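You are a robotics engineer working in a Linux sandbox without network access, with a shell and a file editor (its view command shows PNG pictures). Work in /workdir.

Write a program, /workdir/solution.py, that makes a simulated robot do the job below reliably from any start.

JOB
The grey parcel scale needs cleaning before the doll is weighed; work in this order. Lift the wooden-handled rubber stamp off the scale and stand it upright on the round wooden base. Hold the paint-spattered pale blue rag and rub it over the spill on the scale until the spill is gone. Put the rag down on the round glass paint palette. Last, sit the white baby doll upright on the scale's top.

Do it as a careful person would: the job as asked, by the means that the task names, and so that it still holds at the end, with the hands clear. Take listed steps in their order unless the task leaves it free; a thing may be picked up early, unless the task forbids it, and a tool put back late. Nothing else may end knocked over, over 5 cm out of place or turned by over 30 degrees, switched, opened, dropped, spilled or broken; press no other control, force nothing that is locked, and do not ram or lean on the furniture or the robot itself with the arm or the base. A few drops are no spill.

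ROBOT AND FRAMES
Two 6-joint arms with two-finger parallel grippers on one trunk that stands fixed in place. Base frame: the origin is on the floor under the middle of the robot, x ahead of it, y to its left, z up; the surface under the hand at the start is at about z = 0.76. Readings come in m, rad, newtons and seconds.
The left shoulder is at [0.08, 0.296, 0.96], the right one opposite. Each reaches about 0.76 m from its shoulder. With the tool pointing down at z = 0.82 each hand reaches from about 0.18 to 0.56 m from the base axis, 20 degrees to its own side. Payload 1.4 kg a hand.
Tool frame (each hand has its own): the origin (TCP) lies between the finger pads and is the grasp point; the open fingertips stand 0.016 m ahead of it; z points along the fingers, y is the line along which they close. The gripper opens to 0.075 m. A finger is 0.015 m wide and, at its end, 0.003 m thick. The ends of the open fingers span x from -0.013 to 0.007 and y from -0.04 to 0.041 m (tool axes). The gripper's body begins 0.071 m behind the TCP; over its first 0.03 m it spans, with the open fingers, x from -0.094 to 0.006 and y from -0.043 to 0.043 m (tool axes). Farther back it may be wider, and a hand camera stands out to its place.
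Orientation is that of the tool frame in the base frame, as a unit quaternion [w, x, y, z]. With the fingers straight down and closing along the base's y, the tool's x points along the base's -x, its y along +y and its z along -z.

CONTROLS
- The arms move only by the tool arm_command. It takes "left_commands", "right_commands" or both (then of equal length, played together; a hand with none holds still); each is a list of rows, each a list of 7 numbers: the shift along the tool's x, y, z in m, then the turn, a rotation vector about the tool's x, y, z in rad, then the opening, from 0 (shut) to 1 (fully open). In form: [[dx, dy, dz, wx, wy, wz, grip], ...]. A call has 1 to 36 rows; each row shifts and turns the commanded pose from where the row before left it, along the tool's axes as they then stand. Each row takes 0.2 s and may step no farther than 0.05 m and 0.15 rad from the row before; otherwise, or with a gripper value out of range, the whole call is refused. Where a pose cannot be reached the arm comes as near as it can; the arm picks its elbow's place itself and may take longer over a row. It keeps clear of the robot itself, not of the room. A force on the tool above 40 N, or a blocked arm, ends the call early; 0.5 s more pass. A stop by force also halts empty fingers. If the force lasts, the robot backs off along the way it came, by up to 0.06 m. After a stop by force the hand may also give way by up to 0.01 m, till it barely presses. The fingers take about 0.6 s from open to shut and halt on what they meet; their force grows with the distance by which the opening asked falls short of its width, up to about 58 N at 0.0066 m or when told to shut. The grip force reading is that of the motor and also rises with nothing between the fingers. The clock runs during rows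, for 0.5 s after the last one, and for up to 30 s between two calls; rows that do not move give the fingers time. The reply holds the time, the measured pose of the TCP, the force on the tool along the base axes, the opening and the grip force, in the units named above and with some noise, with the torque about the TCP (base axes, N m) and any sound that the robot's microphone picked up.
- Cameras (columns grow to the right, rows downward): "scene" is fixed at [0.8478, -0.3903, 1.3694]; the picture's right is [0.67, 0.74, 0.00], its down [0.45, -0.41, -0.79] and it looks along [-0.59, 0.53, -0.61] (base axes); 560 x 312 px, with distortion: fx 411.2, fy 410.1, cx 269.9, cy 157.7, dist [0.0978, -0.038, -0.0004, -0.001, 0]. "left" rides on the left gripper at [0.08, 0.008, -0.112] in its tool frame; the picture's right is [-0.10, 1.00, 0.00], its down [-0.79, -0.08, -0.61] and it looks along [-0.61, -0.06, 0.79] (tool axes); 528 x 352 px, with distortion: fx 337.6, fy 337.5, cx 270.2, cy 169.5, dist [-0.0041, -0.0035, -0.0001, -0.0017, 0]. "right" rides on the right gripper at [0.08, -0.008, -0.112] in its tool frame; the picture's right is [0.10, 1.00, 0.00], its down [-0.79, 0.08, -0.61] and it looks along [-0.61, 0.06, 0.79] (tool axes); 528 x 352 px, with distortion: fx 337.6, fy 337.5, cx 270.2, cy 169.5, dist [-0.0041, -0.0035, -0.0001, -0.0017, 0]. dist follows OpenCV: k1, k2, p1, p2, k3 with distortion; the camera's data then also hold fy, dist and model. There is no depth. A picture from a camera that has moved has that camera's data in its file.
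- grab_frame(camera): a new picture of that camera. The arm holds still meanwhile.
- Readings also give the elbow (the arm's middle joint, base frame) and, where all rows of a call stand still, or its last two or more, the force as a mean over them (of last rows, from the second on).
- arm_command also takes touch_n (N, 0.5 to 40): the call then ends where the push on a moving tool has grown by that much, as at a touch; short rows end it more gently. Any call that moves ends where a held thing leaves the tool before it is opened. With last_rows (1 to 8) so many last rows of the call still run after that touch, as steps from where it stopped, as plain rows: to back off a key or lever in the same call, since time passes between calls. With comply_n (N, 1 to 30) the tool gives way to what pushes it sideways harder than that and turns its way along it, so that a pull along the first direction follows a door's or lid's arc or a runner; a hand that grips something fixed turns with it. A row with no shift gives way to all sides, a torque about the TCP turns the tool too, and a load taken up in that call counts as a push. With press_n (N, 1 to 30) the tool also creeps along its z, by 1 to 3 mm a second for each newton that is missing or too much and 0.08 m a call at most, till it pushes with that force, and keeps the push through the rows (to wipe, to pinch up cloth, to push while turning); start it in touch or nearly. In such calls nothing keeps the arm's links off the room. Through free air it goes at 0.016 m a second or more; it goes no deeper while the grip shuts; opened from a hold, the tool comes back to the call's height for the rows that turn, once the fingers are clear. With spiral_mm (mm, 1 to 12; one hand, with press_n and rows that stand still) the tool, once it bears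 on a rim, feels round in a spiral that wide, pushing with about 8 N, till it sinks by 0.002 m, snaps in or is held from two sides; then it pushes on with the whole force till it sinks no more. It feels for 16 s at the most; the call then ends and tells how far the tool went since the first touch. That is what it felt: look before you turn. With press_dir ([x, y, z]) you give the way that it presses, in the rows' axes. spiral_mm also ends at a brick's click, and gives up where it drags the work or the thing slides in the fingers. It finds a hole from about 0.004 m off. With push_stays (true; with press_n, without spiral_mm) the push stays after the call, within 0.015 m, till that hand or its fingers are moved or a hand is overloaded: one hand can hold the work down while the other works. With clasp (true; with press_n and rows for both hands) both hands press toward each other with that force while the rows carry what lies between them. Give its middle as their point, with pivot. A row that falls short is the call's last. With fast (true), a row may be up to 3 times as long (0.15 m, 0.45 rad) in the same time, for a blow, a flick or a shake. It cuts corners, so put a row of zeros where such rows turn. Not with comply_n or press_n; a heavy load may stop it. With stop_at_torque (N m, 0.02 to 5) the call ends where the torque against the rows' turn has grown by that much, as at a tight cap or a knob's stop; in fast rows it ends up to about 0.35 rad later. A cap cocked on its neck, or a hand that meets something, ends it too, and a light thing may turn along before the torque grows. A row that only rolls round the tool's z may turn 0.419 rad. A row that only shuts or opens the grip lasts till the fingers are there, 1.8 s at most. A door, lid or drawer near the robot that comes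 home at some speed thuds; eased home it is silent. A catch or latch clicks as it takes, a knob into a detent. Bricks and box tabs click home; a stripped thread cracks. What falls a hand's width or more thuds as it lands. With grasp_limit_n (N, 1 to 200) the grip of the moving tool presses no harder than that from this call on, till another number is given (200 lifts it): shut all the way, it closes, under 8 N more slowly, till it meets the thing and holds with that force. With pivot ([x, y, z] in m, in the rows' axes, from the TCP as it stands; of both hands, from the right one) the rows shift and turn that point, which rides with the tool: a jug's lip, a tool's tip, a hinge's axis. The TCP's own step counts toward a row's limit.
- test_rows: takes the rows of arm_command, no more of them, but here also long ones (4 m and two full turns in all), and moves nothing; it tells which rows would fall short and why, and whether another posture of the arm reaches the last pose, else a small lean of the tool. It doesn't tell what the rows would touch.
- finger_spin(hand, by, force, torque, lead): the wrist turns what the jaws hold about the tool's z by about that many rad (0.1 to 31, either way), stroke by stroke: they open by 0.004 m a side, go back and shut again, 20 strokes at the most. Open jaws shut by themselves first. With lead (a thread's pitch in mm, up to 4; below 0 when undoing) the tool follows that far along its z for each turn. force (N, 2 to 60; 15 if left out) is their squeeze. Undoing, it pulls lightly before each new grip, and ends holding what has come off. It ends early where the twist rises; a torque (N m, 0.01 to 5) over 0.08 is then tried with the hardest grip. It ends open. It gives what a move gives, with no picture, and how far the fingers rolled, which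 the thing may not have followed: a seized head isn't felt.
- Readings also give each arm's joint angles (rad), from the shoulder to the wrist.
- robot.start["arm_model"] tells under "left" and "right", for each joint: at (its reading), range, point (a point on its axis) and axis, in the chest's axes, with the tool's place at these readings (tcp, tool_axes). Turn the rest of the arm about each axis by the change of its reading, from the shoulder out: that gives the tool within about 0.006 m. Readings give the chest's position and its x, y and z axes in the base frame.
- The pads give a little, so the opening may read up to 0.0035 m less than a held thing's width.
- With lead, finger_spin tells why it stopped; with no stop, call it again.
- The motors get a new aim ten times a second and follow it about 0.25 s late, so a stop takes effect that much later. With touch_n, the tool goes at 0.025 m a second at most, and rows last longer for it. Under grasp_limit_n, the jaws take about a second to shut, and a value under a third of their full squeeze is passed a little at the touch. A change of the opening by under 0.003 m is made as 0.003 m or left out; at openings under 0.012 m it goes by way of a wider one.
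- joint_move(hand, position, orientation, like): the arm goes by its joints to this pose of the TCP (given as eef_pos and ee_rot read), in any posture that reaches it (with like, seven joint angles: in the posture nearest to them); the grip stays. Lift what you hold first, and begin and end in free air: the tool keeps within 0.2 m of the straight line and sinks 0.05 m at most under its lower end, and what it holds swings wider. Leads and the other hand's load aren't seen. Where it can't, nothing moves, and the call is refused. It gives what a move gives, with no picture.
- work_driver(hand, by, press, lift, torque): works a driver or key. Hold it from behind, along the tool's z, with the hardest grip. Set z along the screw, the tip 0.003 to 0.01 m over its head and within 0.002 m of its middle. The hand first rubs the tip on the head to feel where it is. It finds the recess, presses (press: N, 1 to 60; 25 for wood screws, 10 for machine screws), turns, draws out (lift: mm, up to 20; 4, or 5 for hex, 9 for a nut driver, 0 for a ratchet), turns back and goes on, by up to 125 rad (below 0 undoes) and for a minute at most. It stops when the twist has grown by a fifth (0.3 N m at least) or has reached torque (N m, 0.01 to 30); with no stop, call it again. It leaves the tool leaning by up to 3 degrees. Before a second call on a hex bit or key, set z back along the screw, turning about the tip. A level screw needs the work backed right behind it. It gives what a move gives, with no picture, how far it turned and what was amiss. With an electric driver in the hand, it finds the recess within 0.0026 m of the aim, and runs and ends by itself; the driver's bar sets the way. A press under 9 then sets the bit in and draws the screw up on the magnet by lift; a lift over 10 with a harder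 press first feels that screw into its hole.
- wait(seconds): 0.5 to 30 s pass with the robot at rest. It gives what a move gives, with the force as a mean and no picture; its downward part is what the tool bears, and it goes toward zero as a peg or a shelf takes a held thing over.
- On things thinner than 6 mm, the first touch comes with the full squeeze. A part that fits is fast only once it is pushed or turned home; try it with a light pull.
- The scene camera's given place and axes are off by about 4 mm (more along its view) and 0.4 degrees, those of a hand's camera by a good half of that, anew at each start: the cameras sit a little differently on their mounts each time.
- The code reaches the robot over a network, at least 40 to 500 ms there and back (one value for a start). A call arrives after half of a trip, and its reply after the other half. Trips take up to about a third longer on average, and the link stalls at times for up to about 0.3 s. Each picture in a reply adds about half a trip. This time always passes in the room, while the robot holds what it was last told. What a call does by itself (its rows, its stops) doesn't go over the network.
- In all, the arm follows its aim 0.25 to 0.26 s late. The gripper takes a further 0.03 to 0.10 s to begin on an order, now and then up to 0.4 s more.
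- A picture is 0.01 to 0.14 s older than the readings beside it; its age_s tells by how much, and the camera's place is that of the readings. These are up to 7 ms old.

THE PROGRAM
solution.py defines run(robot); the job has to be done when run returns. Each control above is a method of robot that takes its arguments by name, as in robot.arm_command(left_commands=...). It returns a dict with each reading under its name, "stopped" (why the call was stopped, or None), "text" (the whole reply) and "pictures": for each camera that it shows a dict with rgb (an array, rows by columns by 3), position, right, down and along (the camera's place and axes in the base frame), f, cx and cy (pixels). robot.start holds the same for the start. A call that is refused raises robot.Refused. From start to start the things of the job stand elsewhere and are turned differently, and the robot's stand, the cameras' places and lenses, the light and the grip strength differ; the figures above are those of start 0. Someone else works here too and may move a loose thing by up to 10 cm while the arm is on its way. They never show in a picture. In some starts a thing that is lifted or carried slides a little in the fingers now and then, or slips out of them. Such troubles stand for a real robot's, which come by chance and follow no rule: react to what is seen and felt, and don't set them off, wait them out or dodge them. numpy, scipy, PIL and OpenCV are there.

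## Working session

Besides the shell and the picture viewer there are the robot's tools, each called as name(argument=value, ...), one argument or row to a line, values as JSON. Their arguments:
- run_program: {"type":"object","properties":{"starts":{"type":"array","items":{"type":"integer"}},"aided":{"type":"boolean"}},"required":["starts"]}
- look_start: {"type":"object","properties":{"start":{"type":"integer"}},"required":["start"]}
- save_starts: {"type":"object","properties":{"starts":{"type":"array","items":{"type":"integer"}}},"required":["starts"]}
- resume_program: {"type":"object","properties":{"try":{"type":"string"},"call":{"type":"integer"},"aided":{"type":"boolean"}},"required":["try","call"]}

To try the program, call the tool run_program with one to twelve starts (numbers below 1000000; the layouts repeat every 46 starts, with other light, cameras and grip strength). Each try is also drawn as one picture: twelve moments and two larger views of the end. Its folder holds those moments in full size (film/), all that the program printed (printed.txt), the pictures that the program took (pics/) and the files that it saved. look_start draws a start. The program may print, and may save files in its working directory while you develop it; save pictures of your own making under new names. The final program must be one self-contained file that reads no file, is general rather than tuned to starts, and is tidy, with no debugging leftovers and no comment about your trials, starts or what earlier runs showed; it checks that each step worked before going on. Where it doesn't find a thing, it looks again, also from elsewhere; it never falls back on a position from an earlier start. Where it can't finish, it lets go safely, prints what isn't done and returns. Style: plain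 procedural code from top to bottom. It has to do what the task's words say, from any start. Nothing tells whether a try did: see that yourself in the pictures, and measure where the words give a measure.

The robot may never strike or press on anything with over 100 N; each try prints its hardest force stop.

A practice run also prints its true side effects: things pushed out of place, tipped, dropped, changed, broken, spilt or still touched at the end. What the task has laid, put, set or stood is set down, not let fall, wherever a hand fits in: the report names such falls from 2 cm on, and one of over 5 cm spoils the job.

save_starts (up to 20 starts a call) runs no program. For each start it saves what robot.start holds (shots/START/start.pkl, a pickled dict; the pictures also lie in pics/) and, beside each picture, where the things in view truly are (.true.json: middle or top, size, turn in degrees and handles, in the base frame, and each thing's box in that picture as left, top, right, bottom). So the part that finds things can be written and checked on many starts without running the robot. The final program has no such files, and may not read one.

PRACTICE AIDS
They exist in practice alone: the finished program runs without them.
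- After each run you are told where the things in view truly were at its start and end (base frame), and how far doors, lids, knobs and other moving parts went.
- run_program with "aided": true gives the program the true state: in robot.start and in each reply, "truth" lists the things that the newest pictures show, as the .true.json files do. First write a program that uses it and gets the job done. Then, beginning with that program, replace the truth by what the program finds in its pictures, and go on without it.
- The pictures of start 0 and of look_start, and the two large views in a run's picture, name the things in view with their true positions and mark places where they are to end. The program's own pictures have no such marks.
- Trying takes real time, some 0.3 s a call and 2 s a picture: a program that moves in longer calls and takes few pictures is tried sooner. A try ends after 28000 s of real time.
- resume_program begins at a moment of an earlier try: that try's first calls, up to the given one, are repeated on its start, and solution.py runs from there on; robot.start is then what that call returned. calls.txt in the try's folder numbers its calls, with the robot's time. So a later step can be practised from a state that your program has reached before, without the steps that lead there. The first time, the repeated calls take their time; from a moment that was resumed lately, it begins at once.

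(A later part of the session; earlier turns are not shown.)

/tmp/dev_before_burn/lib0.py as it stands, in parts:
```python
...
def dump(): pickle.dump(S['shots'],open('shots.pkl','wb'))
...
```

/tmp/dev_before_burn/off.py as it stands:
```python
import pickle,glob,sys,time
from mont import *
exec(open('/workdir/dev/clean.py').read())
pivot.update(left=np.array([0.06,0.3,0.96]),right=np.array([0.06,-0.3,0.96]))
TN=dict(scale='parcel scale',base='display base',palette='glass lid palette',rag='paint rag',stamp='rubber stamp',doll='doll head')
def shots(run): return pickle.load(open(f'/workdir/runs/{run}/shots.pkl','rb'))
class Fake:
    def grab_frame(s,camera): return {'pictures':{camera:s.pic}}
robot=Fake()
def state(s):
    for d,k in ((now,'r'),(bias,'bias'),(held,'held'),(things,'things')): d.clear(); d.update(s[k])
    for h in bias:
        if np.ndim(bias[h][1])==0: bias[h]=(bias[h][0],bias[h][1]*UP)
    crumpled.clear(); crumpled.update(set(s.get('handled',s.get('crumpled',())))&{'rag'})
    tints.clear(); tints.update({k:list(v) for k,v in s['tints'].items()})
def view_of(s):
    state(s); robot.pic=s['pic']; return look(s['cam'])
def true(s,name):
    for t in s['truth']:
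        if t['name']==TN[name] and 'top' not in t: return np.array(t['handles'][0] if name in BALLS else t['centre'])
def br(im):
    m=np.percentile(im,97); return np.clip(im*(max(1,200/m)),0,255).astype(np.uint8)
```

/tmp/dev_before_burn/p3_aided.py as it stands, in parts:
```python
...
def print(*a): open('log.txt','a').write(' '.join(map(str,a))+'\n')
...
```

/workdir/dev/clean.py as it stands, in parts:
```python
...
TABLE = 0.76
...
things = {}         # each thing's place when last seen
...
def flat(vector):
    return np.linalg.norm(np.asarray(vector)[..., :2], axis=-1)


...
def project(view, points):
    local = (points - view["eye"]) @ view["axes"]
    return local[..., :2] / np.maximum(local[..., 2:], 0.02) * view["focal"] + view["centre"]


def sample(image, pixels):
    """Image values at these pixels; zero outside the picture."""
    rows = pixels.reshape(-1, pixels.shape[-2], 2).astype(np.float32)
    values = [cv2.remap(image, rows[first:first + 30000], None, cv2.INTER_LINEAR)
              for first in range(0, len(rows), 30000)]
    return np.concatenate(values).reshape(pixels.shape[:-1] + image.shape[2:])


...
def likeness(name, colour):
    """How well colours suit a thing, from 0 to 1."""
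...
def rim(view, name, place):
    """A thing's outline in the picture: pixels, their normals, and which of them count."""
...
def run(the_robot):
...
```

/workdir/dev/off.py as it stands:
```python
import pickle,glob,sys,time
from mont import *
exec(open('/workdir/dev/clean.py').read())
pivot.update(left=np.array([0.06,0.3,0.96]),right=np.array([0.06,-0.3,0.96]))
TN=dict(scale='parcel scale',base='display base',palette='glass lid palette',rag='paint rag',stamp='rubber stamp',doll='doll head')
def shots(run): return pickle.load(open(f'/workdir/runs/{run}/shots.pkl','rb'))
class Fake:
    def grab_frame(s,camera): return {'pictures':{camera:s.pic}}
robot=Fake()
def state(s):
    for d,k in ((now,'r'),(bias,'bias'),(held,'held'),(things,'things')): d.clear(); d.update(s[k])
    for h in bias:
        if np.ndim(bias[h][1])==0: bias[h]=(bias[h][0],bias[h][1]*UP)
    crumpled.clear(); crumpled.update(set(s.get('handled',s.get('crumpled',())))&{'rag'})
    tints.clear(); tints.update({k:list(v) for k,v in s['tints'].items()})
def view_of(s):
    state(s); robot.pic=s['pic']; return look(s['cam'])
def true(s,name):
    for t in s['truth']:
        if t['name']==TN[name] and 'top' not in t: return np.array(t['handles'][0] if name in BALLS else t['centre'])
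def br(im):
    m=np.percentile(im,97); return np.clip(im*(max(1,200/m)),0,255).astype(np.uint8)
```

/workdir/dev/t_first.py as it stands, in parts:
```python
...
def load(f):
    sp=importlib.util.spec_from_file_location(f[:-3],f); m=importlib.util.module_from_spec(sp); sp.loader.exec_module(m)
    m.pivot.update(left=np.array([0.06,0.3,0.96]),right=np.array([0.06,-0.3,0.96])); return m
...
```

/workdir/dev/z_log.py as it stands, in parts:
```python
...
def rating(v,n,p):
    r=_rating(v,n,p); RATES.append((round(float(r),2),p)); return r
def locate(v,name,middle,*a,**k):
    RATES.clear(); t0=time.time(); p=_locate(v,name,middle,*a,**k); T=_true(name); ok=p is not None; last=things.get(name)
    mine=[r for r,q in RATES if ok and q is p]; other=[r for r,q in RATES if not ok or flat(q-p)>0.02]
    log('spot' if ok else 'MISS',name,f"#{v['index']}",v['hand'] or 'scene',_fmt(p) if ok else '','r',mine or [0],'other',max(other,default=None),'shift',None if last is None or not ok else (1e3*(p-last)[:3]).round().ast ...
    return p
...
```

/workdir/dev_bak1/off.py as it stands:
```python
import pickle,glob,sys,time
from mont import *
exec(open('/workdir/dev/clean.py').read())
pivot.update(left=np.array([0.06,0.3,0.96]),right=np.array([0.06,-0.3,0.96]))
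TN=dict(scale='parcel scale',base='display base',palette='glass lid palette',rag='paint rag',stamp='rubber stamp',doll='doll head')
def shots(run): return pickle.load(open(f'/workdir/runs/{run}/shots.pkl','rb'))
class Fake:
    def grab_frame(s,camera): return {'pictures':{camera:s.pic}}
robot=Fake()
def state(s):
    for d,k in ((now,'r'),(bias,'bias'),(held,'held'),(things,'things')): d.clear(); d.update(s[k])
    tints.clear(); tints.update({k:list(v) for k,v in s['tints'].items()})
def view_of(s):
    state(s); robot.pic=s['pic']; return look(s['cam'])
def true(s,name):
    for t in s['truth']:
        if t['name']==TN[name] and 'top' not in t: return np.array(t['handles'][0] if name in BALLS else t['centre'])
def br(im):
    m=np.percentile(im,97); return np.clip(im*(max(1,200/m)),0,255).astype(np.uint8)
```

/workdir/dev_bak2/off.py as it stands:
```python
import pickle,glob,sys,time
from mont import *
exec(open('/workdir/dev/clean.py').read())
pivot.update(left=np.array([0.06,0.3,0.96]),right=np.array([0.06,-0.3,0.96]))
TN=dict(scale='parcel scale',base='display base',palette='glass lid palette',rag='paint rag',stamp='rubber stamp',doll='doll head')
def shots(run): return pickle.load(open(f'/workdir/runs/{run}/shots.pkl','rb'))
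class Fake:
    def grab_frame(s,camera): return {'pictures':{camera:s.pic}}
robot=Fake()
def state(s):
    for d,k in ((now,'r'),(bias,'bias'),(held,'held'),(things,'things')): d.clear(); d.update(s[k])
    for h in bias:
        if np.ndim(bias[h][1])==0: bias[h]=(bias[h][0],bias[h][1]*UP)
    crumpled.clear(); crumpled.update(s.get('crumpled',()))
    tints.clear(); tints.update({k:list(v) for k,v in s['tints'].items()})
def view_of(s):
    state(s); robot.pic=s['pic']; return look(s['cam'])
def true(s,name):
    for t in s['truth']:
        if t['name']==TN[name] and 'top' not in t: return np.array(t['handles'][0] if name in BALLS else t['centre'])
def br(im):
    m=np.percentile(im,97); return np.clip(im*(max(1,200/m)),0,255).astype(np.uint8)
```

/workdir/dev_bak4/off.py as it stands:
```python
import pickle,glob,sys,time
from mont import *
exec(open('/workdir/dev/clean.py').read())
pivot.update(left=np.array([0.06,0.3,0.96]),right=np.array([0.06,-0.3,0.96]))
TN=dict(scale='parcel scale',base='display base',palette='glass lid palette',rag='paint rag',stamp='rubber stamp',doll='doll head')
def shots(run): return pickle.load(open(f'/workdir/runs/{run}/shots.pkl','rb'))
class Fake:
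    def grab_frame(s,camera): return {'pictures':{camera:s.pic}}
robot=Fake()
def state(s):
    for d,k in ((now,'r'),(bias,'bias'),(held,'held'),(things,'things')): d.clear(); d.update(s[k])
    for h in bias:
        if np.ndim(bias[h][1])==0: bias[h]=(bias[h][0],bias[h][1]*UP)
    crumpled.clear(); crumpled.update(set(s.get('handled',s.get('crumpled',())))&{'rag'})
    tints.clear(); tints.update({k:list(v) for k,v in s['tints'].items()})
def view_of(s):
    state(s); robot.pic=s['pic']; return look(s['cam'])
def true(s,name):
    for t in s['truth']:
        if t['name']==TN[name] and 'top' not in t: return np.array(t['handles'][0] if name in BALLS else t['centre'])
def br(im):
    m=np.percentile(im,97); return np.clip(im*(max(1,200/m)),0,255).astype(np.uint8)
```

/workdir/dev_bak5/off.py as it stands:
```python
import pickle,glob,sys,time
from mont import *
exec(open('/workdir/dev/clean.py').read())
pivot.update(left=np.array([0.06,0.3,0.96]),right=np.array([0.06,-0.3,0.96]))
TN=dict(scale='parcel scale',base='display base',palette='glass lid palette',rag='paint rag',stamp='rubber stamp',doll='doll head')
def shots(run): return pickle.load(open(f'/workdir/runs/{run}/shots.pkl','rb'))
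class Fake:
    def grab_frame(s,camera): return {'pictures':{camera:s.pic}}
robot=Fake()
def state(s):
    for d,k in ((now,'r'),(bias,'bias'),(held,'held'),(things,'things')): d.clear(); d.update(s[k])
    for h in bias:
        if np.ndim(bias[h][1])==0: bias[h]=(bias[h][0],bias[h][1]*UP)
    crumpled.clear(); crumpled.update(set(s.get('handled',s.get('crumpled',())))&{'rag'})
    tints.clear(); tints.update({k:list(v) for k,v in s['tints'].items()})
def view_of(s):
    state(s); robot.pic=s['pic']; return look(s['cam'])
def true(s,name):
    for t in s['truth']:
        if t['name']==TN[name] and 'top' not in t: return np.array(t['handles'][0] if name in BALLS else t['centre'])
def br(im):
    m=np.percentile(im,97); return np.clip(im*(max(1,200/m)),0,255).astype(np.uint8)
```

```bash
cd /workdir/dev; cat > t_head2.py <<'E'
from off import *
import os
def feats(v,p):
    pixels,_,_=rim(v,'doll',p); m=project(v,p[:3]); within=m+np.multiply.outer((0.15,0.3,0.45,0.6,0.75,0.85),pixels-m)
    cl=sample(v['clear'],within)>0.9; c=sample(v['colour'],within)[cl]
    w3=m+np.multiply.outer((0.3,0.6,0.85),pixels-m); c3=sample(v['clear'],w3); fill=(likeness('doll',sample(v['colour'],w3))*c3).sum()/(c3.sum()+1)
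    if not len(c): return None
    return dict(fill=fill,col=np.mean(abs(c[:,2])>0.08),red=np.mean(c[:,2]<-0.1),sdg=c[:,2].std(),sdw=c[:,1].std(),warm=np.median(c[:,1]),green=np.median(c[:,2]),seen=cl.mean(),r=rating(v,'doll',p))
out=[]
files=[f for f in sorted(glob.glob('/workdir/runs/*/shots.pkl')) if int(f.split('/')[-2][:3]) in (29,33,35,45,55,56,57)]
for f in files[int(sys.argv[1])::2]:
    S=pickle.load(open(f,'rb')); run=f.split('/')[-2]
    for i,s in enumerate(S):
        T=true(s,'doll')
        if T is None or s['held']: continue
        if s['cam']=='right' and 'doll' in s['things'] and s['bias'].get('right') and (s['tag'].endswith(('find','grasp')) or 'search' in s):
            v=view_of(s); mid=things['doll'] if 'search' not in s else s['search']
            if 'search' not in s and np.abs(project(v,mid[:3])-v['centre']).max()>230: continue
            if 'search' in s and not run.endswith(('6033','6010')): continue
            p=locate(v,'doll',mid,0.27 if 'search' in s else 0.13,'search' not in s)
        elif i==0:
            v=view_of(s); p=locate(v,'doll',np.array([0.42,0.05,TABLE]),0.42,False)
        else: continue
        if p is not None:
            F=feats(v,p)
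            if F: out.append((run,i,s['cam'],float(flat(p[:3]-T)),F))
pickle.dump(out,open(f'head{sys.argv[1]}.pkl','wb'))
E
export OMP_NUM_THREADS=1 OPENBLAS_NUM_THREADS=1; rm -f head?.pkl; (timeout 560 python t_head2.py 0 > o0.txt 2>&1 &) ; timeout 560 python t_head2.py 1 > o1.txt 2>&1; for i in $(seq 60); do [ -f head0.pkl ] && break; sleep 2; done; cat o0.txt o1.txt; python - <<'E'
import pickle,numpy as np
D=pickle.load(open('head0.pkl','rb'))+pickle.load(open('head1.pkl','rb'))
for cam in ('right','scene'):
    G=[d[4] for d in D if d[3]<0.05 and d[2]==cam]; print(cam,len(G))
    for k in G[0]: print('  ',k,np.round(np.percentile([g[k] for g in G],[0,1,5,50,95,99,100]),3))
for d in D:
    if d[3]>=0.05: print(d[:3],{k:round(float(x),3) for k,x in d[4].items()})
E
```

```text
right 272
   fill [0.63  0.693 0.782 0.981 0.992 0.992 0.992]
   col [0. 0. 0. 0. 0. 0. 0.]
   red [0. 0. 0. 0. 0. 0. 0.]
   sdg [0.002 0.002 0.002 0.004 0.007 0.01  0.011]
   sdw [0.004 0.005 0.009 0.019 0.032 0.038 0.055]
   warm [-0.089 -0.088 -0.085 -0.054 -0.002  0.011  0.021]
   green [-0.024 -0.023 -0.022 -0.017 -0.009 -0.007 -0.005]
   seen [0.258 0.307 0.917 1.    1.    1.    1.   ]
   r [0.404 0.464 0.562 0.732 0.868 0.916 0.937]
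scene 42
   fill [0.926 0.94  0.98  0.992 0.992 0.992 0.992]
   col [0. 0. 0. 0. 0. 0. 0.]
   red [0. 0. 0. 0. 0. 0. 0.]
   sdg [0.002 0.002 0.002 0.004 0.006 0.007 0.007]
   sdw [0.007 0.007 0.007 0.013 0.023 0.024 0.024]
   warm [-0.126 -0.119 -0.108 -0.083 -0.061 -0.043 -0.031]
   green [-0.013 -0.013 -0.012 -0.01  -0.006 -0.001  0.002]
   seen [1. 1. 1. 1. 1. 1. 1.]
   r [0.566 0.626 0.731 0.94  1.03  1.035 1.035]
('033_start68', 0, 'scene') {'fill': 0.976, 'col': 0.0, 'red': 0.0, 'sdg': 0.004, 'sdw': 0.02, 'warm': -0.066, 'green': -0.01, 'seen': 1.0, 'r': 0.547}
('056_start6033', 14, 'right') {'fill': 0.916, 'col': 0.004, 'red': 0.0, 'sdg': 0.014, 'sdw': 0.039, 'warm': -0.082, 'green': 0.014, 'seen': 0.938, 'r': 0.636}
('056_start6033', 15, 'right') {'fill': 0.712, 'col': 0.214, 'red': 0.13, 'sdg': 0.155, 'sdw': 0.246, 'warm': -0.083, 'green': 0.01, 'seen': 0.8, 'r': 0.709}
('057_start4069', 11, 'right') {'fill': 0.683, 'col': 0.161, 'red': 0.161, 'sdg': 0.154, 'sdw': 0.223, 'warm': -0.102, 'green': 0.003, 'seen': 0.258, 'r': 0.765}
('057_start6010', 6, 'right') {'fill': 0.632, 'col': 0.325, 'red': 0.263, 'sdg': 0.229, 'sdw': 0.328, 'warm': -0.055, 'green': 0.002, 'seen': 1.0, 'r': 0.466}
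('057_start6010', 9, 'right') {'fill': 0.651, 'col': 0.325, 'red': 0.283, 'sdg': 0.224, 'sdw': 0.324, 'warm': -0.054, 'green': 0.002, 'seen': 1.0, 'r': 0.473}
('057_start6010', 10, 'right') {'fill': 0.648, 'col': 0.338, 'red': 0.292, 'sdg': 0.227, 'sdw': 0.322, 'warm': -0.055, 'green': 0.001, 'seen': 1.0, 'r': 0.453}
('057_start6010', 58, 'right') {'fill': 0.595, 'col': 0.15, 'red': 0.104, 'sdg': 0.153, 'sdw': 0.244, 'warm': -0.008, 'green': 0.006, 'seen': 1.0, 'r': 0.506}
('057_start6010', 64, 'right') {'fill': 0.604, 'col': 0.199, 'red': 0.139, 'sdg': 0.168, 'sdw': 0.271, 'warm': -0.014, 'green': 0.006, 'seen': 0.838, 'r': 0.68}
('057_start6010', 68, 'right') {'fill': 0.52, 'col': 0.15, 'red': 0.1, 'sdg': 0.159, 'sdw': 0.275, 'warm': -0.011, 'green': 0.01, 'seen': 1.0, 'r': 0.399}
('057_start6010', 74, 'right') {'fill': 0.565, 'col': 0.167, 'red': 0.123, 'sdg': 0.157, 'sdw': 0.258, 'warm': -0.009, 'green': 0.007, 'seen': 0.946, 'r': 0.585}
('057_start6010', 80, 'right') {'fill': 0.635, 'col': 0.208, 'red': 0.139, 'sdg': 0.17, 'sdw': 0.278, 'warm': -0.031, 'green': 0.007, 'seen': 0.842, 'r': 0.681}
('057_start6010', 86, 'right') {'fill': 0.655, 'col': 0.219, 'red': 0.144, 'sdg': 0.17, 'sdw': 0.284, 'warm': -0.036, 'green': 0.005, 'seen': 0.838, 'r': 0.682}
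('057_start6033', 7, 'right') {'fill': 0.891, 'col': 0.004, 'red': 0.0, 'sdg': 0.015, 'sdw': 0.041, 'warm': -0.079, 'green': 0.011, 'seen': 1.0, 'r': 0.382}
('057_start5001', 10, 'right') {'fill': 0.826, 'col': 0.129, 'red': 0.0, 'sdg': 0.096, 'sdw': 0.231, 'warm': -0.084, 'green': 0.014, 'seen': 1.0, 'r': 0.554}
('057_start5001', 11, 'right') {'fill': 0.869, 'col': 0.0, 'red': 0.0, 'sdg': 0.009, 'sdw': 0.053, 'warm': -0.091, 'green': 0.011, 'seen': 0.171, 'r': 0.745}
('057_start6028', 6, 'right') {'fill': 0.936, 'col': 0.0, 'red': 0.0, 'sdg': 0.006, 'sdw': 0.031, 'warm': -0.08, 'green': 0.012, 'seen': 1.0, 'r': 0.422}
('057_start6028', 10, 'right') {'fill': 0.929, 'col': 0.0, 'red': 0.0, 'sdg': 0.005, 'sdw': 0.031, 'warm': -0.085, 'green': 0.012, 'seen': 1.0, 'r': 0.429}
('057_start6040', 6, 'right') {'fill': 0.79, 'col': 0.158, 'red': 0.0, 'sdg': 0.233, 'sdw': 0.522, 'warm': -0.079, 'green': 0.015, 'seen': 1.0, 'r': 0.452}
('057_start6040', 10, 'right') {'fill': 0.809, 'col': 0.175, 'red': 0.0, 'sdg': 0.19, 'sdw': 0.42, 'warm': -0.076, 'green': 0.013, 'seen': 1.0, 'r': 0.405}
```

```bash
cd /workdir/dev; ls; cat build.sh; wc -l *.py | tail -50
```

```text
a_head.py
b_motion.py
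b_pinch.py
bias.pkl
body.py
build.sh
c_vision.py
clean.py
d_job.py
data.py
ed.py
f_blind.py
f_drop2.py
f_dropdata.py
f_mv.py
f_rag.py
f_res.py
f_search.py
f_sw.py
f_top.py
f_tp.py
f_up.py
fall.pkl
false0.pkl
false1.pkl
feat.pkl
first0.pkl
first1.pkl
geo.py
gt.pkl
gt.py
gtall.py
head0.pkl
head1.pkl
heaps.pkl
kin.py
kin2.py
lib0.py
m1.png
m2.png
m3.png
mk_pinch.py
mk_scene.py
mont.py
mv0.pkl
mv1.pkl
o0.txt
o1.txt
off.py
oh.txt
old_clean.py
p1_motion.py
p2_vision.py
p3_aided.py
pick.py
q1_motion.py
scene.pkl
show.py
stats.py
t_5001.py
t_alarm.py
t_alarm2.py
t_burn.py
t_cal.py
t_circ.py
t_close.py
t_col.py
t_cover.py
t_det.py
t_err.py
t_expo.py
t_fall.py
t_false.py
t_false2.py
t_feat.py
t_first.py
t_gr.py
t_head.py
t_head2.py
t_heap.py
t_hp.py
t_hp2.py
t_hp3.py
t_kin2.py
t_lean.py
t_ly.py
t_ly2.py
t_moved.py
t_moved2.py
t_over.py
t_pal.py
t_pal2.py
t_place.py
t_plan.py
t_plan2.py
t_size.py
t_spill.py
t_up.py
t_up2.py
t_vis.py
v_ball.py
v_clean.py
v_end.py
v_false.py
v_fit.py
v_heap.py
v_lay.py
v_ly.py
x_blind.py
z_log.py
#!/bin/bash
cd /workdir/dev
cat a_head.py b_motion.py c_vision.py d_job.py > clean.py
if [ "$1" = clean ]; then cp clean.py ../solution.py; else
(cat clean.py; echo; echo "WRAP='calibrate find grasp plan_carry carry_over look_past_load set_down stands_on stand_on take_rag look_past_rag inspect_scale rub lay_rag lies_on_palette has_moved feel_down level_fingers raise_doll plan_raising body_heading'.split()"; cat z_log.py; [ -n "$1" ] && cat $1) > ../solution.py; fi
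python -m py_compile ../solution.py && wc -l clean.py
    17 t_alarm2.py
    33 t_burn.py
    17 t_cal.py
    20 t_circ.py
    30 t_close.py
    13 t_col.py
    23 t_cover.py
    34 t_det.py
    16 t_err.py
    15 t_expo.py
    39 t_fall.py
    20 t_false.py
    22 t_false2.py
    36 t_feat.py
    36 t_first.py
    11 t_gr.py
    23 t_head.py
    27 t_head2.py
    20 t_heap.py
    25 t_hp.py
    42 t_hp2.py
    16 t_hp3.py
    20 t_kin2.py
    17 t_lean.py
    23 t_ly.py
    23 t_ly2.py
    32 t_moved.py
    21 t_moved2.py
    19 t_over.py
    23 t_pal.py
    21 t_pal2.py
    23 t_place.py
    22 t_plan.py
     6 t_plan2.py
    19 t_size.py
    10 t_spill.py
    16 t_up.py
    23 t_up2.py
    19 t_vis.py
    14 v_ball.py
    16 v_clean.py
    15 v_end.py
    12 v_false.py
    14 v_fit.py
    13 v_heap.py
    15 v_lay.py
     9 v_ly.py
    47 x_blind.py
    79 z_log.py
  6297 total
```

```bash
cd /workdir/dev; cat c_vision.py
```

```text
# ---------------------------------------------------------------- pictures

def project(view, points):
    local = (points - view["eye"]) @ view["axes"]
    return local[..., :2] / np.maximum(local[..., 2:], 0.02) * view["focal"] + view["centre"]


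def sample(image, pixels):
    """Image values at these pixels; zero outside the picture."""
    rows = pixels.reshape(-1, pixels.shape[-2], 2).astype(np.float32)
    values = [cv2.remap(image, rows[first:first + 30000], None, cv2.INTER_LINEAR)
              for first in range(0, len(rows), 30000)]
    return np.concatenate(values).reshape(pixels.shape[:-1] + image.shape[2:])


def grid(middle, half, step):
    """Points of a level square round `middle`; x grows with the first index, y with the second."""
    offsets = np.arange(-round(half / step), round(half / step) + 1) * step
    return np.asarray(middle)[:3] + np.stack(np.meshgrid(offsets, offsets, [0.0], indexing="ij"), -1)[:, :, 0]


def tilted(view, tilt):
    """The view with its camera tipped about the TCP, by angles about the picture's level axes."""
    right = at_height(view["axes"][:, 0], 0.0)
    spin = turn((tilt[0] * right + tilt[1] * np.cross(UP, right)) / np.linalg.norm(right))
    return {**view, "axes": spin @ view["axes"], "eye": view["tcp"] + spin @ (view["eye"] - view["tcp"]),
            "tipped": spin @ view["tipped"]}


def hide(view, points):
    """Mark what lies behind the hull of these points as not in sight."""
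    hull = cv2.convexHull(np.clip(project(view, points), -3000, 3000).astype(np.int32))
    cv2.fillConvexPoly(view["clear"], hull, 0.0)
    cv2.polylines(view["clear"], [hull], True, 0.0, 16)


def hide_gripper(view, hand):
    point, axes = pose(hand)
    gap = now[hand + "_opening"] / 2
    finger = np.array([(0.007, 0, 0.014), (0.007, 0.003, 0.014), (0.007, 0.007, -0.012), (0.007, 0.025, -0.05),
                       (0.007, 0.025, -0.07), (-0.012, 0, 0.012), (-0.08, 0, -0.07), (0.007, 0, -0.07)])
    for side in (-1, 1):
        hide(view, point + (finger + (0, gap, 0)) * (1, side, 1) @ axes.T)
    body = np.array([(x, y, -0.068) for x in (-0.094, 0.007) for y in (-0.08, 0.08)])
    hide(view, point + body @ axes.T)
    if hand in held:
        hide(view, point + load_points(held[hand]))


def burnt_out(picture):
    return np.mean(picture["rgb"].min(2) >= 250)


def grab(camera):
    """A picture, or the least burnt out of several: the exposure differs from one to the next."""
    pictures = []
    while len(pictures) < 7 and all(burnt_out(picture) > 0.015 for picture in pictures):
        pictures.append(robot.grab_frame(camera=camera)["pictures"][camera])
    return min(pictures, key=burnt_out)


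def look(camera):
    """Take a picture.  Its colours become (light, warmth, green) in logs, the table's being zero."""
    picture = grab(camera)
    focal = np.array([picture["f"], picture.get("fy", picture["f"])])
    centre = np.array([picture["cx"], picture["cy"]])
    lens = np.array([[focal[0], 0, centre[0]], [0, focal[1], centre[1]], [0, 0, 1]])
    distortion = np.array(picture.get("dist", [0.0] * 5))
    rgb = cv2.undistort(picture["rgb"].astype(np.float32), lens, distortion)
    inside = cv2.undistort(np.ones(rgb.shape[:2], np.float32), lens, distortion) > 0.99
    left, _, right = np.linalg.svd(np.array([picture["right"], picture["down"], picture["along"]]).T)
    view = {"axes": left @ right, "eye": np.array(picture["position"]), "focal": focal, "centre": centre,
            "clear": inside.astype(np.float32), "tcp": np.array(picture["position"]), "tipped": np.eye(3),
            "hand": None}
    if camera in HANDS:
        (read_point, read_axes), (point, axes) = read_pose(camera), pose(camera)
        spin = axes @ read_axes.T
        view.update(axes=spin @ view["axes"], eye=point + spin @ (view["eye"] - read_point), tcp=point, hand=camera)
        hide_gripper(view, camera)
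    logs = np.log(cv2.GaussianBlur(rgb, (0, 0), 0.8) + 3.0)
    colour = logs @ np.array([[1 / 3, 1, -0.5], [1 / 3, 0, 1], [1 / 3, -1, -0.5]], np.float32)
    tints.setdefault(camera, []).append(table_colour(colour[view["clear"] > 0]))
    view["colour"] = colour - np.float32([tints[camera][-1][0], *np.median(tints[camera], axis=0)[1:]])
    return view


def table_colour(colours):
    """The commonest colour among the lighter ones."""
    colours = colours[::7]
    middle = np.median(colours[colours[:, 0] > np.median(colours[:, 0])], axis=0)
    for _ in range(5):
        weights = np.exp(-0.5 * (((colours - middle) / (0.25, 0.06, 0.06)) ** 2).sum(1)) + 1e-12
        middle = np.average(colours, axis=0, weights=weights)
    return middle


def slopes(colour, blur):
    smooth = cv2.GaussianBlur(colour, (0, 0), blur)
    return cv2.Sobel(smooth, -1, 1, 0) * (blur / 8), cv2.Sobel(smooth, -1, 0, 1) * (blur / 8)


def edges(colour, clear, blur):
    """Edge field: its length is near 1 on a clear edge, its angle twice that of the edge's normal."""
    across, down = slopes(colour, blur)
    around = np.ones((2 * round(1.2 * blur) + 1,) * 2)
    steepest = cv2.dilate((across ** 2 + down ** 2).sum(2), around)
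    weight = (cv2.erode(clear, around) > 0.9) / (steepest + FAINT_EDGE ** 2)
    field = np.dstack([(across ** 2 - down ** 2).sum(2), 2 * (across * down).sum(2)]) * weight[..., None]
    return (field - 0.7 * cv2.GaussianBlur(field, (0, 0), 4 * blur)).astype(np.float32)


def doubled(directions):
    """Unit vectors at twice the angle of these."""
    a, b = directions[..., 0], directions[..., 1]
    return np.stack([a * a - b * b, 2 * a * b], -1) / (a * a + b * b + 1e-12)[..., None]


def likeness(name, colour):
    """How well colours suit a thing, from 0 to 1."""
    light, warmth, green = np.moveaxis(colour, -1, 0)
    if name in ("doll", FALLEN):
        return ramp(abs(warmth + 0.07), 0.13, 0.06) * ramp(abs(green), 0.08, 0.04) * ramp(light, -2.0, -1.4)
    if name == "base":
        return ramp(warmth, 0.08, 0.18) * ramp(abs(green - 0.06), 0.2, 0.12) * ramp(light, -1.4, -0.9)
    wood = ramp(warmth, 0.2, 0.4) * ramp(abs(green - 0.07), 0.35, 0.2) * ramp(light, -3.2, -2.6)
    if name == "stamp":
        return wood
    if name == "scale":
        return np.maximum(wood, ramp(warmth, -0.01, -0.05) * ramp(light, -1.1, -0.7))
    return np.maximum(ramp(warmth, -0.03, -0.09) * ramp(light, -1.1, -0.7), ramp(abs(green), 0.15, 0.3))


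# ---------------------------------------------------------------- finding things in a picture

def rounded_outline(half_x, half_y, corner, step, middle=(0.0, 0.0)):
    """Points round a level rectangle with round corners, and their outward normals."""
    points, normals = [], []
    for quarter, (depth, width) in enumerate([(half_x, half_y), (half_y, half_x)] * 2):
        spin, inner = turn([0, 0, quarter * np.pi / 2]), np.array([depth - corner, width - corner, 0])
        sides, bends = round(2 * inner[1] / step), round(corner * np.pi / 2 / step)
        for k in range(sides):
            points.append(spin @ (depth, inner[1] * ((2 * k + 1) / sides - 1), 0))
            normals.append(spin[:, 0])
        for k in range(bends):
            normal = heading((k + 0.5) / bends * np.pi / 2)
            points.append(spin @ (inner + corner * normal))
            normals.append(spin @ normal)
    return np.stack([np.array(points) + (*middle, 0), np.array(normals)])


OUTLINES = {
    "scale": np.hstack([rounded_outline(*SCALE_HALF, 0.018, 0.008),
                        rounded_outline(0.012, 0.030, 0.0, 0.006, DISPLAY),
                        rounded_outline(0.009, 0.009, 0.009, 0.005, BUTTON)]),
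    "base": rounded_outline(*[RADII["base"]] * 3, 0.006),
    "palette": rounded_outline(*[RADII["palette"]] * 3, 0.008),
    "rag": rounded_outline(*[RADII["rag"]] * 2, 0.0, 0.008),
}


def ball_outline(name, middles, eye):
    """Points round the visible rim of knobs or heads, their outward normals, and which are free of the neck."""
    rays = middles - eye
    distance = np.linalg.norm(rays, axis=-1, keepdims=True)
    first = np.cross(rays, UP) + (1e-6, 0, 0)
    first /= np.linalg.norm(first, axis=-1, keepdims=True)
    angles = np.linspace(0, 2 * np.pi, 40, endpoint=False)[:, None]
    normals = np.cos(angles) * first[..., None, :] + np.sin(angles) * np.cross(rays / distance, first)[..., None, :]
    radius = BALLS[name] / np.sqrt(np.maximum(1 - (BALLS[name] / distance) ** 2, 0.1))
    return middles[..., None, :] + normals * radius[..., None], normals, normals[..., 2] > -NECKS[name]


def outline(name, place, eye):
    if name in BALLS:
        return ball_outline(name, place[:3], eye)
    points, normals = OUTLINES[name] @ turn([0, 0, place[3]]).T
    if name == "base" and eye is not None:      # on the near side, the outline is that of its foot
        points = points - np.outer(1 + normals @ at_height(eye - place[:3], 0) / flat(eye - place[:3]), 0.006 * UP)
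    return points + place[:3], normals, np.ones(len(points), bool)


def peaks(scores, count, apart):
    """Indices of the highest scores that are some cells apart."""
    scores, found = scores.copy(), []
    for _ in range(count):
        row, column = np.unravel_index(scores.argmax(), scores.shape)
        found.append((row, column))
        cv2.circle(scores, (int(column), int(row)), apart, -1.0, -1)
    return found


@functools.cache
def template(name, yaw):
    """A flat thing from above, in cells: two layers for its outline and one for its colour."""
    points, normals, _ = outline(name, np.array([0, 0, 0, yaw]), None)
    margin = int(flat(OUTLINES[name][0]).max() / CELL) + 6
    layers = np.zeros((2 * margin + 1, 2 * margin + 1, 3), np.float32)
    cells = np.round(points[:, 1::-1] / CELL).astype(np.int32) + margin
    layers[cells[:, 1], cells[:, 0], :2] = doubled(normals[:, 1::-1]) / len(points)
    inside = cv2.fillConvexPoly(np.zeros(layers.shape[:2]), cv2.convexHull(cells), 1.0)
    around = cv2.dilate(inside, cv2.getStructuringElement(cv2.MORPH_ELLIPSE, (11, 11))) - inside
    layers[..., 2] = 0.6 * inside / inside.sum() - 0.3 * around / around.sum()
    return layers


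def flat_guesses(view, name, middle, half):
    """Scores and places (x, y, z, yaw) where a top view looks most like a flat thing."""
    margin = len(template(name, 0.0)) // 2
    cells = grid(at_height(middle, TOPS[name]), half + margin * CELL, CELL)
    pixels = project(view, cells)
    colour, clear = sample(cv2.blur(view["colour"], (3, 3)), pixels), sample(view["clear"], pixels)
    layers = np.dstack([1.5 * cv2.GaussianBlur(edges(colour, clear, 0.8), (0, 0), 0.9),
                        (likeness(name, colour) - 0.5) * clear]).astype(np.float32)
    yaws = np.arange(0, SYMMETRY.get(name, 0.01), 0.08)
    scores = np.array([cv2.matchTemplate(layers, template(name, yaw), cv2.TM_CCORR) for yaw in yaws])
    if name == "scale":                         # its display more likely faces the robot
        scores += 0.02 * np.cos(yaws)[:, None, None] - 0.02
    best, turns, cells = scores.max(0), scores.argmax(0), cells[margin:-margin, margin:-margin]
    return [(best[at], np.append(cells[at], yaws[turns[at]])) for at in peaks(best, 3, margin // 2)]


def ball_guesses(view, name, middle, half):
    """Scores and places where the picture looks most like a knob or a head."""
    level = grid(at_height(middle, STANDS[name]), half, BALLS[name] / 7)
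    level += floor(level)[..., None] * UP
    filled = likeness(name, view["colour"]) * view["clear"]
    guesses = []
    for lift in (-0.008, 0.0, 0.008) if view["hand"] else (0.0,):
        cells = level + lift * UP
        middles = project(view, cells)
        likely = sample(cv2.blur(filled, (15, 15)), middles) > 0.25
        if not likely.any():
            continue
        points, _, free = ball_outline(name, cells[likely], view["eye"])
        pixels = project(view, points)
        outward = pixels - middles[likely][:, None]
        field = edges(view["colour"], view["clear"], max(1.0, np.percentile(flat(outward), 75) / 14))
        evidence = (sample(field, pixels) * doubled(outward)).sum(-1)
        scores = np.zeros(likely.shape)
        scores[likely] = (evidence * free).sum(-1) / free.sum(-1) * sample(filled, pixels - 0.3 * outward).mean(-1)
        guesses += [(scores[at], np.append(cells[at], 0.0)) for at in peaks(scores, 3, 7)]
    return guesses


def rim(view, name, place):
    """A thing's outline in the picture: pixels, their normals, and which of them count."""
    points, normals, free = outline(name, place, view["eye"])
    along = np.cross(normals, points - view["eye"] if name in BALLS else UP)
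    pixels = project(view, points)
    tangents = project(view, points + 1e-3 * along) - pixels
    return pixels, tangents[:, ::-1] * (1, -1) / (flat(tangents)[:, None] + 1e-12), free


def leeway(view, name, place):
    """How many pixels a first guess of the outline may be off."""
    return 0.25 * BALLS.get(name, 0.028) * view["focal"][0] / np.linalg.norm(place[:3] - view["eye"])


def fit_outline(view, name, place, tilt=(0.0, 0.0), loose=0.002):
    """Pull a thing's outline onto the picture's edges, while the camera may tip by about `loose`.

    Returns the thing's place and the camera's tilt."""
    state = np.array([*place, *tilt])
    usual = np.array([place[2], place[3], 0, 0])
    spread = np.array([0.005 + 0.2 * loose if view["hand"] else 0.001, 1.0, loose, loose])
    smooth = cv2.GaussianBlur(view["colour"], (0, 0), 0.8)
    span, steps = leeway(view, name, place), np.linspace(-1, 1, 41)
    for reach in (span, 0.6 * span, 0.35 * span, 0.25 * span):
        pixels, normals, free = rim(tilted(view, state[4:]), name, state[:4])
        lines = pixels[:, None] + max(reach, 2.0) * steps[:, None] * normals[:, None]
        change = sample(smooth, lines + normals[:, None]) - sample(smooth, lines - normals[:, None])
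        pull = np.linalg.norm(change, axis=-1) * (1 - 0.5 * steps ** 2)
        targets = lines[np.arange(len(lines)), pull.argmax(1)]
        weights = ramp(pull.max(1), 0.0, 0.06) * free * (sample(view["clear"], lines).min(1) > 0.9)
        weights *= np.sqrt(TRUST[name] / len(weights))

        def misses(state):
            pixels = rim(tilted(view, state[4:]), name, state[:4])[0]
            off = ((pixels - targets) * normals).sum(1) / (0.4 + 0.08 * span)
            return np.append(weights * off / (1 + off ** 2) ** 0.25, (state[2:] - usual) / spread)

        state = least_squares(misses, state, x_scale=0.01, max_nfev=8).x
    return state[:4], state[4:]


def rating(view, name, place):
    """From 0 to 1: how well the outline lies on edges and encloses the thing's colours."""
    pixels, normals, free = rim(view, name, place)
    seen = free & (sample(view["clear"], pixels) > 0.9)
    if seen.sum() < 0.25 * free.sum():
        return 0.0
    blur = max(1.0, leeway(view, name, place) / 5)
    sharp = (sample(edges(view["colour"], view["clear"], blur), pixels) * doubled(normals)).sum(-1)
    lines = pixels + np.multiply.outer((-0.7 * blur, 0, 0.7 * blur), normals)
    across, down = (sample(slope, lines) for slope in slopes(view["colour"], blur))
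    square = ((across * normals[:, :1] + down * normals[:, 1:]) ** 2).sum(-1)
    askew = ((across * normals[:, 1:] - down * normals[:, :1]) ** 2).sum(-1)
    aligned = (square / (square + 4 * askew + 0.36 * FAINT_EDGE ** 2)).max(0)
    middle = project(view, place[:3])
    within = middle + np.multiply.outer((0.3, 0.6, 0.85), pixels - middle)
    clear = sample(view["clear"], within)
    filling = (likeness(name, sample(view["colour"], within)) * clear).sum() / (clear.sum() + 1)
    return (0.83 * (aligned - 0.4) + 0.8 * sharp)[seen].sum() / (seen.sum() + 0.05 * free.sum()) * ramp(filling, 0, 0.7)


def misplaced(name, place):
    """Whether a thing at this place would be out of reach, or lie on a flat one that is surer to be told."""
    if all(flat(place[:3] - pivot[hand]) > FARTHEST for hand in HANDS):
        return True
    order = list(RADII)
    return name in RADII and any(flat(place - things[other]) < 0.75 * (RADII[name] + RADII[other])
                                 for other in order[:order.index(name)] if other in things)


def spattered(view, place):
    """Whether red paint shows within the rag's outline at this place, as it doesn't on other pale squares."""
    pixels = project(view, place[:3] + grid(np.zeros(3), RADII["rag"] - 0.01, CELL) @ turn([0, 0, place[3]]).T)
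    clear = sample(view["clear"], pixels) > 0.9
    return (sample(view["colour"], pixels)[clear, 2] < -0.15).sum() > 0.008 * clear.sum()


def bare_glass(cells, colour):
    """Which cells of a top view show the palette itself."""
    if "palette" not in things:
        return np.zeros(cells.shape[:-1], bool)
    return (flat(cells - things["palette"][:3]) < RADII["palette"] + 0.012) & (colour[..., 1] < -0.05)


def locate_heap(view, middle):
    """The place of the crumpled rag close to `middle`, a patch full of folds with a few red spatters; or None."""
    cells = grid(at_height(middle, TABLE + 0.025), 0.15, CELL)
    pixels = project(view, cells)
    colour = sample(cv2.blur(view["colour"], (3, 3)), pixels)
    clear = (cv2.erode(sample(view["clear"], pixels), np.ones((5, 5))) > 0.9).astype(np.float32)
    across, down = slopes(colour, 0.8)
    glass = cv2.morphologyEx(bare_glass(cells, colour).astype(np.uint8), cv2.MORPH_CLOSE, np.ones((7, 7)))
    folds = ramp(np.sqrt((across ** 2 + down ** 2).sum(2)), 0.003, 0.008) * clear * (1 - 0.6 * glass)
    red = ramp(cv2.blur((colour[..., 2] < -0.15) * clear, (35, 35)), 0, 0.004)
    scores = cv2.GaussianBlur(folds, (0, 0), 9) / np.maximum(cv2.GaussianBlur(clear, (0, 0), 9), 0.6)
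    scores = scores * (0.7 + 0.3 * red) - 0.3 * (flat(cells - middle[:3]) / 0.1) ** 2
    best = peaks(scores, 1, 1)[0]
    return np.append(at_height(cells[best], TOPS["rag"]), 0.0) if scores[best] > 0.55 else None


def locate(view, name, middle, half=0.13, expected=True, needed=GOOD):
    """A thing's place as a picture shows it round `middle`, where it may be `expected`; or None.

    A camera that isn't calibrated yet may be tipped by several degrees; the view is put right."""
    unsure = view["hand"] is not None and view["hand"] not in bias
    leaning = held.get(view["hand"]) in BALLS
    loose = 0.08 if unsure else 0.06 if leaning else 0.01 if view["hand"] and name == "scale" else 0.002
    guess = ball_guesses if name in BALLS else flat_guesses
    guesses = [(score, place, (pitch, 0.0)) for pitch in (np.radians([-6, -3, 0, 3, 6]) if unsure else [0.0])
               for score, place in guess(tilted(view, (pitch, 0.0)), name, middle, half) if not misplaced(name, place)]
    if expected and name in BALLS:
        guesses += [(score, place, (0.0, 0.0)) for score, place in guess(view, name, middle, 0.012)[::3]]
    guesses.sort(key=lambda g: -g[0] - 0.15 * expected * ramp(flat(g[1][:2] - middle[:2]), 0.04, 0.02))
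    best, result = needed[name], None
    for score, place, tilt in guesses[:5]:
        place, tilt = fit_outline(view, name, place, tilt, loose)
        merit = (rating(tilted(view, tilt), name, place) + 0.5 * score
                 + 0.2 * expected * ramp(flat(place[:2] - middle[:2]), 0.04, 0.02))
        if merit > best and (name != "rag" or spattered(tilted(view, tilt), place)):
            best, result = merit, (place, tilt)
    if result is None:
        return None
    view.update(tilted(view, result[1]))
    return result[0]


def spot(view, name, middle=None, half=0.13, beyond=0.0, needed=GOOD):
    """Look for a thing round `middle` or else round its last place; note where it is, if `beyond` that place."""
    place = locate(view, name, things[name] if middle is None else middle, half, middle is None, needed)
    if place is not None and (not beyond or flat(place - things[name]) > beyond):
        things[name] = place
    return place is not None


def body_signs(view, points):
    """How much the picture looks like the doll's body at these points, white and shaded, and which it shows."""
    across, down = slopes(view["colour"], 1.5)
    shading = cv2.blur(ramp(np.sqrt((across ** 2 + down ** 2).sum(2)), 0.004, 0.015), (9, 9))
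    pixels = project(view, points)
    clear = sample(view["clear"], pixels)
    return np.array([sample(likeness(FALLEN, view["colour"]) * shading, pixels) * clear, clear])


def stains(view):
    """Points of the scale's top, in its own axes, that this picture shows stained."""
    cells = grid(PAN, 0.078, 0.0015)
    pixels = project(view, on_scale(cells))
    colour = sample(cv2.GaussianBlur(view["colour"], (0, 0), 1.0), pixels)
    seen = (sample(view["clear"], pixels) > 0.9) & (abs(cells[..., 1]) < 0.074)
    if not seen.any():
        return cells[seen]
    clean = np.percentile(colour[seen], 35, axis=0)
    over = colour - clean
    return cells[seen & (over[..., 1] > 0.07 + 0.3 * ramp(over[..., 0], 0.1, 0.4))]
```

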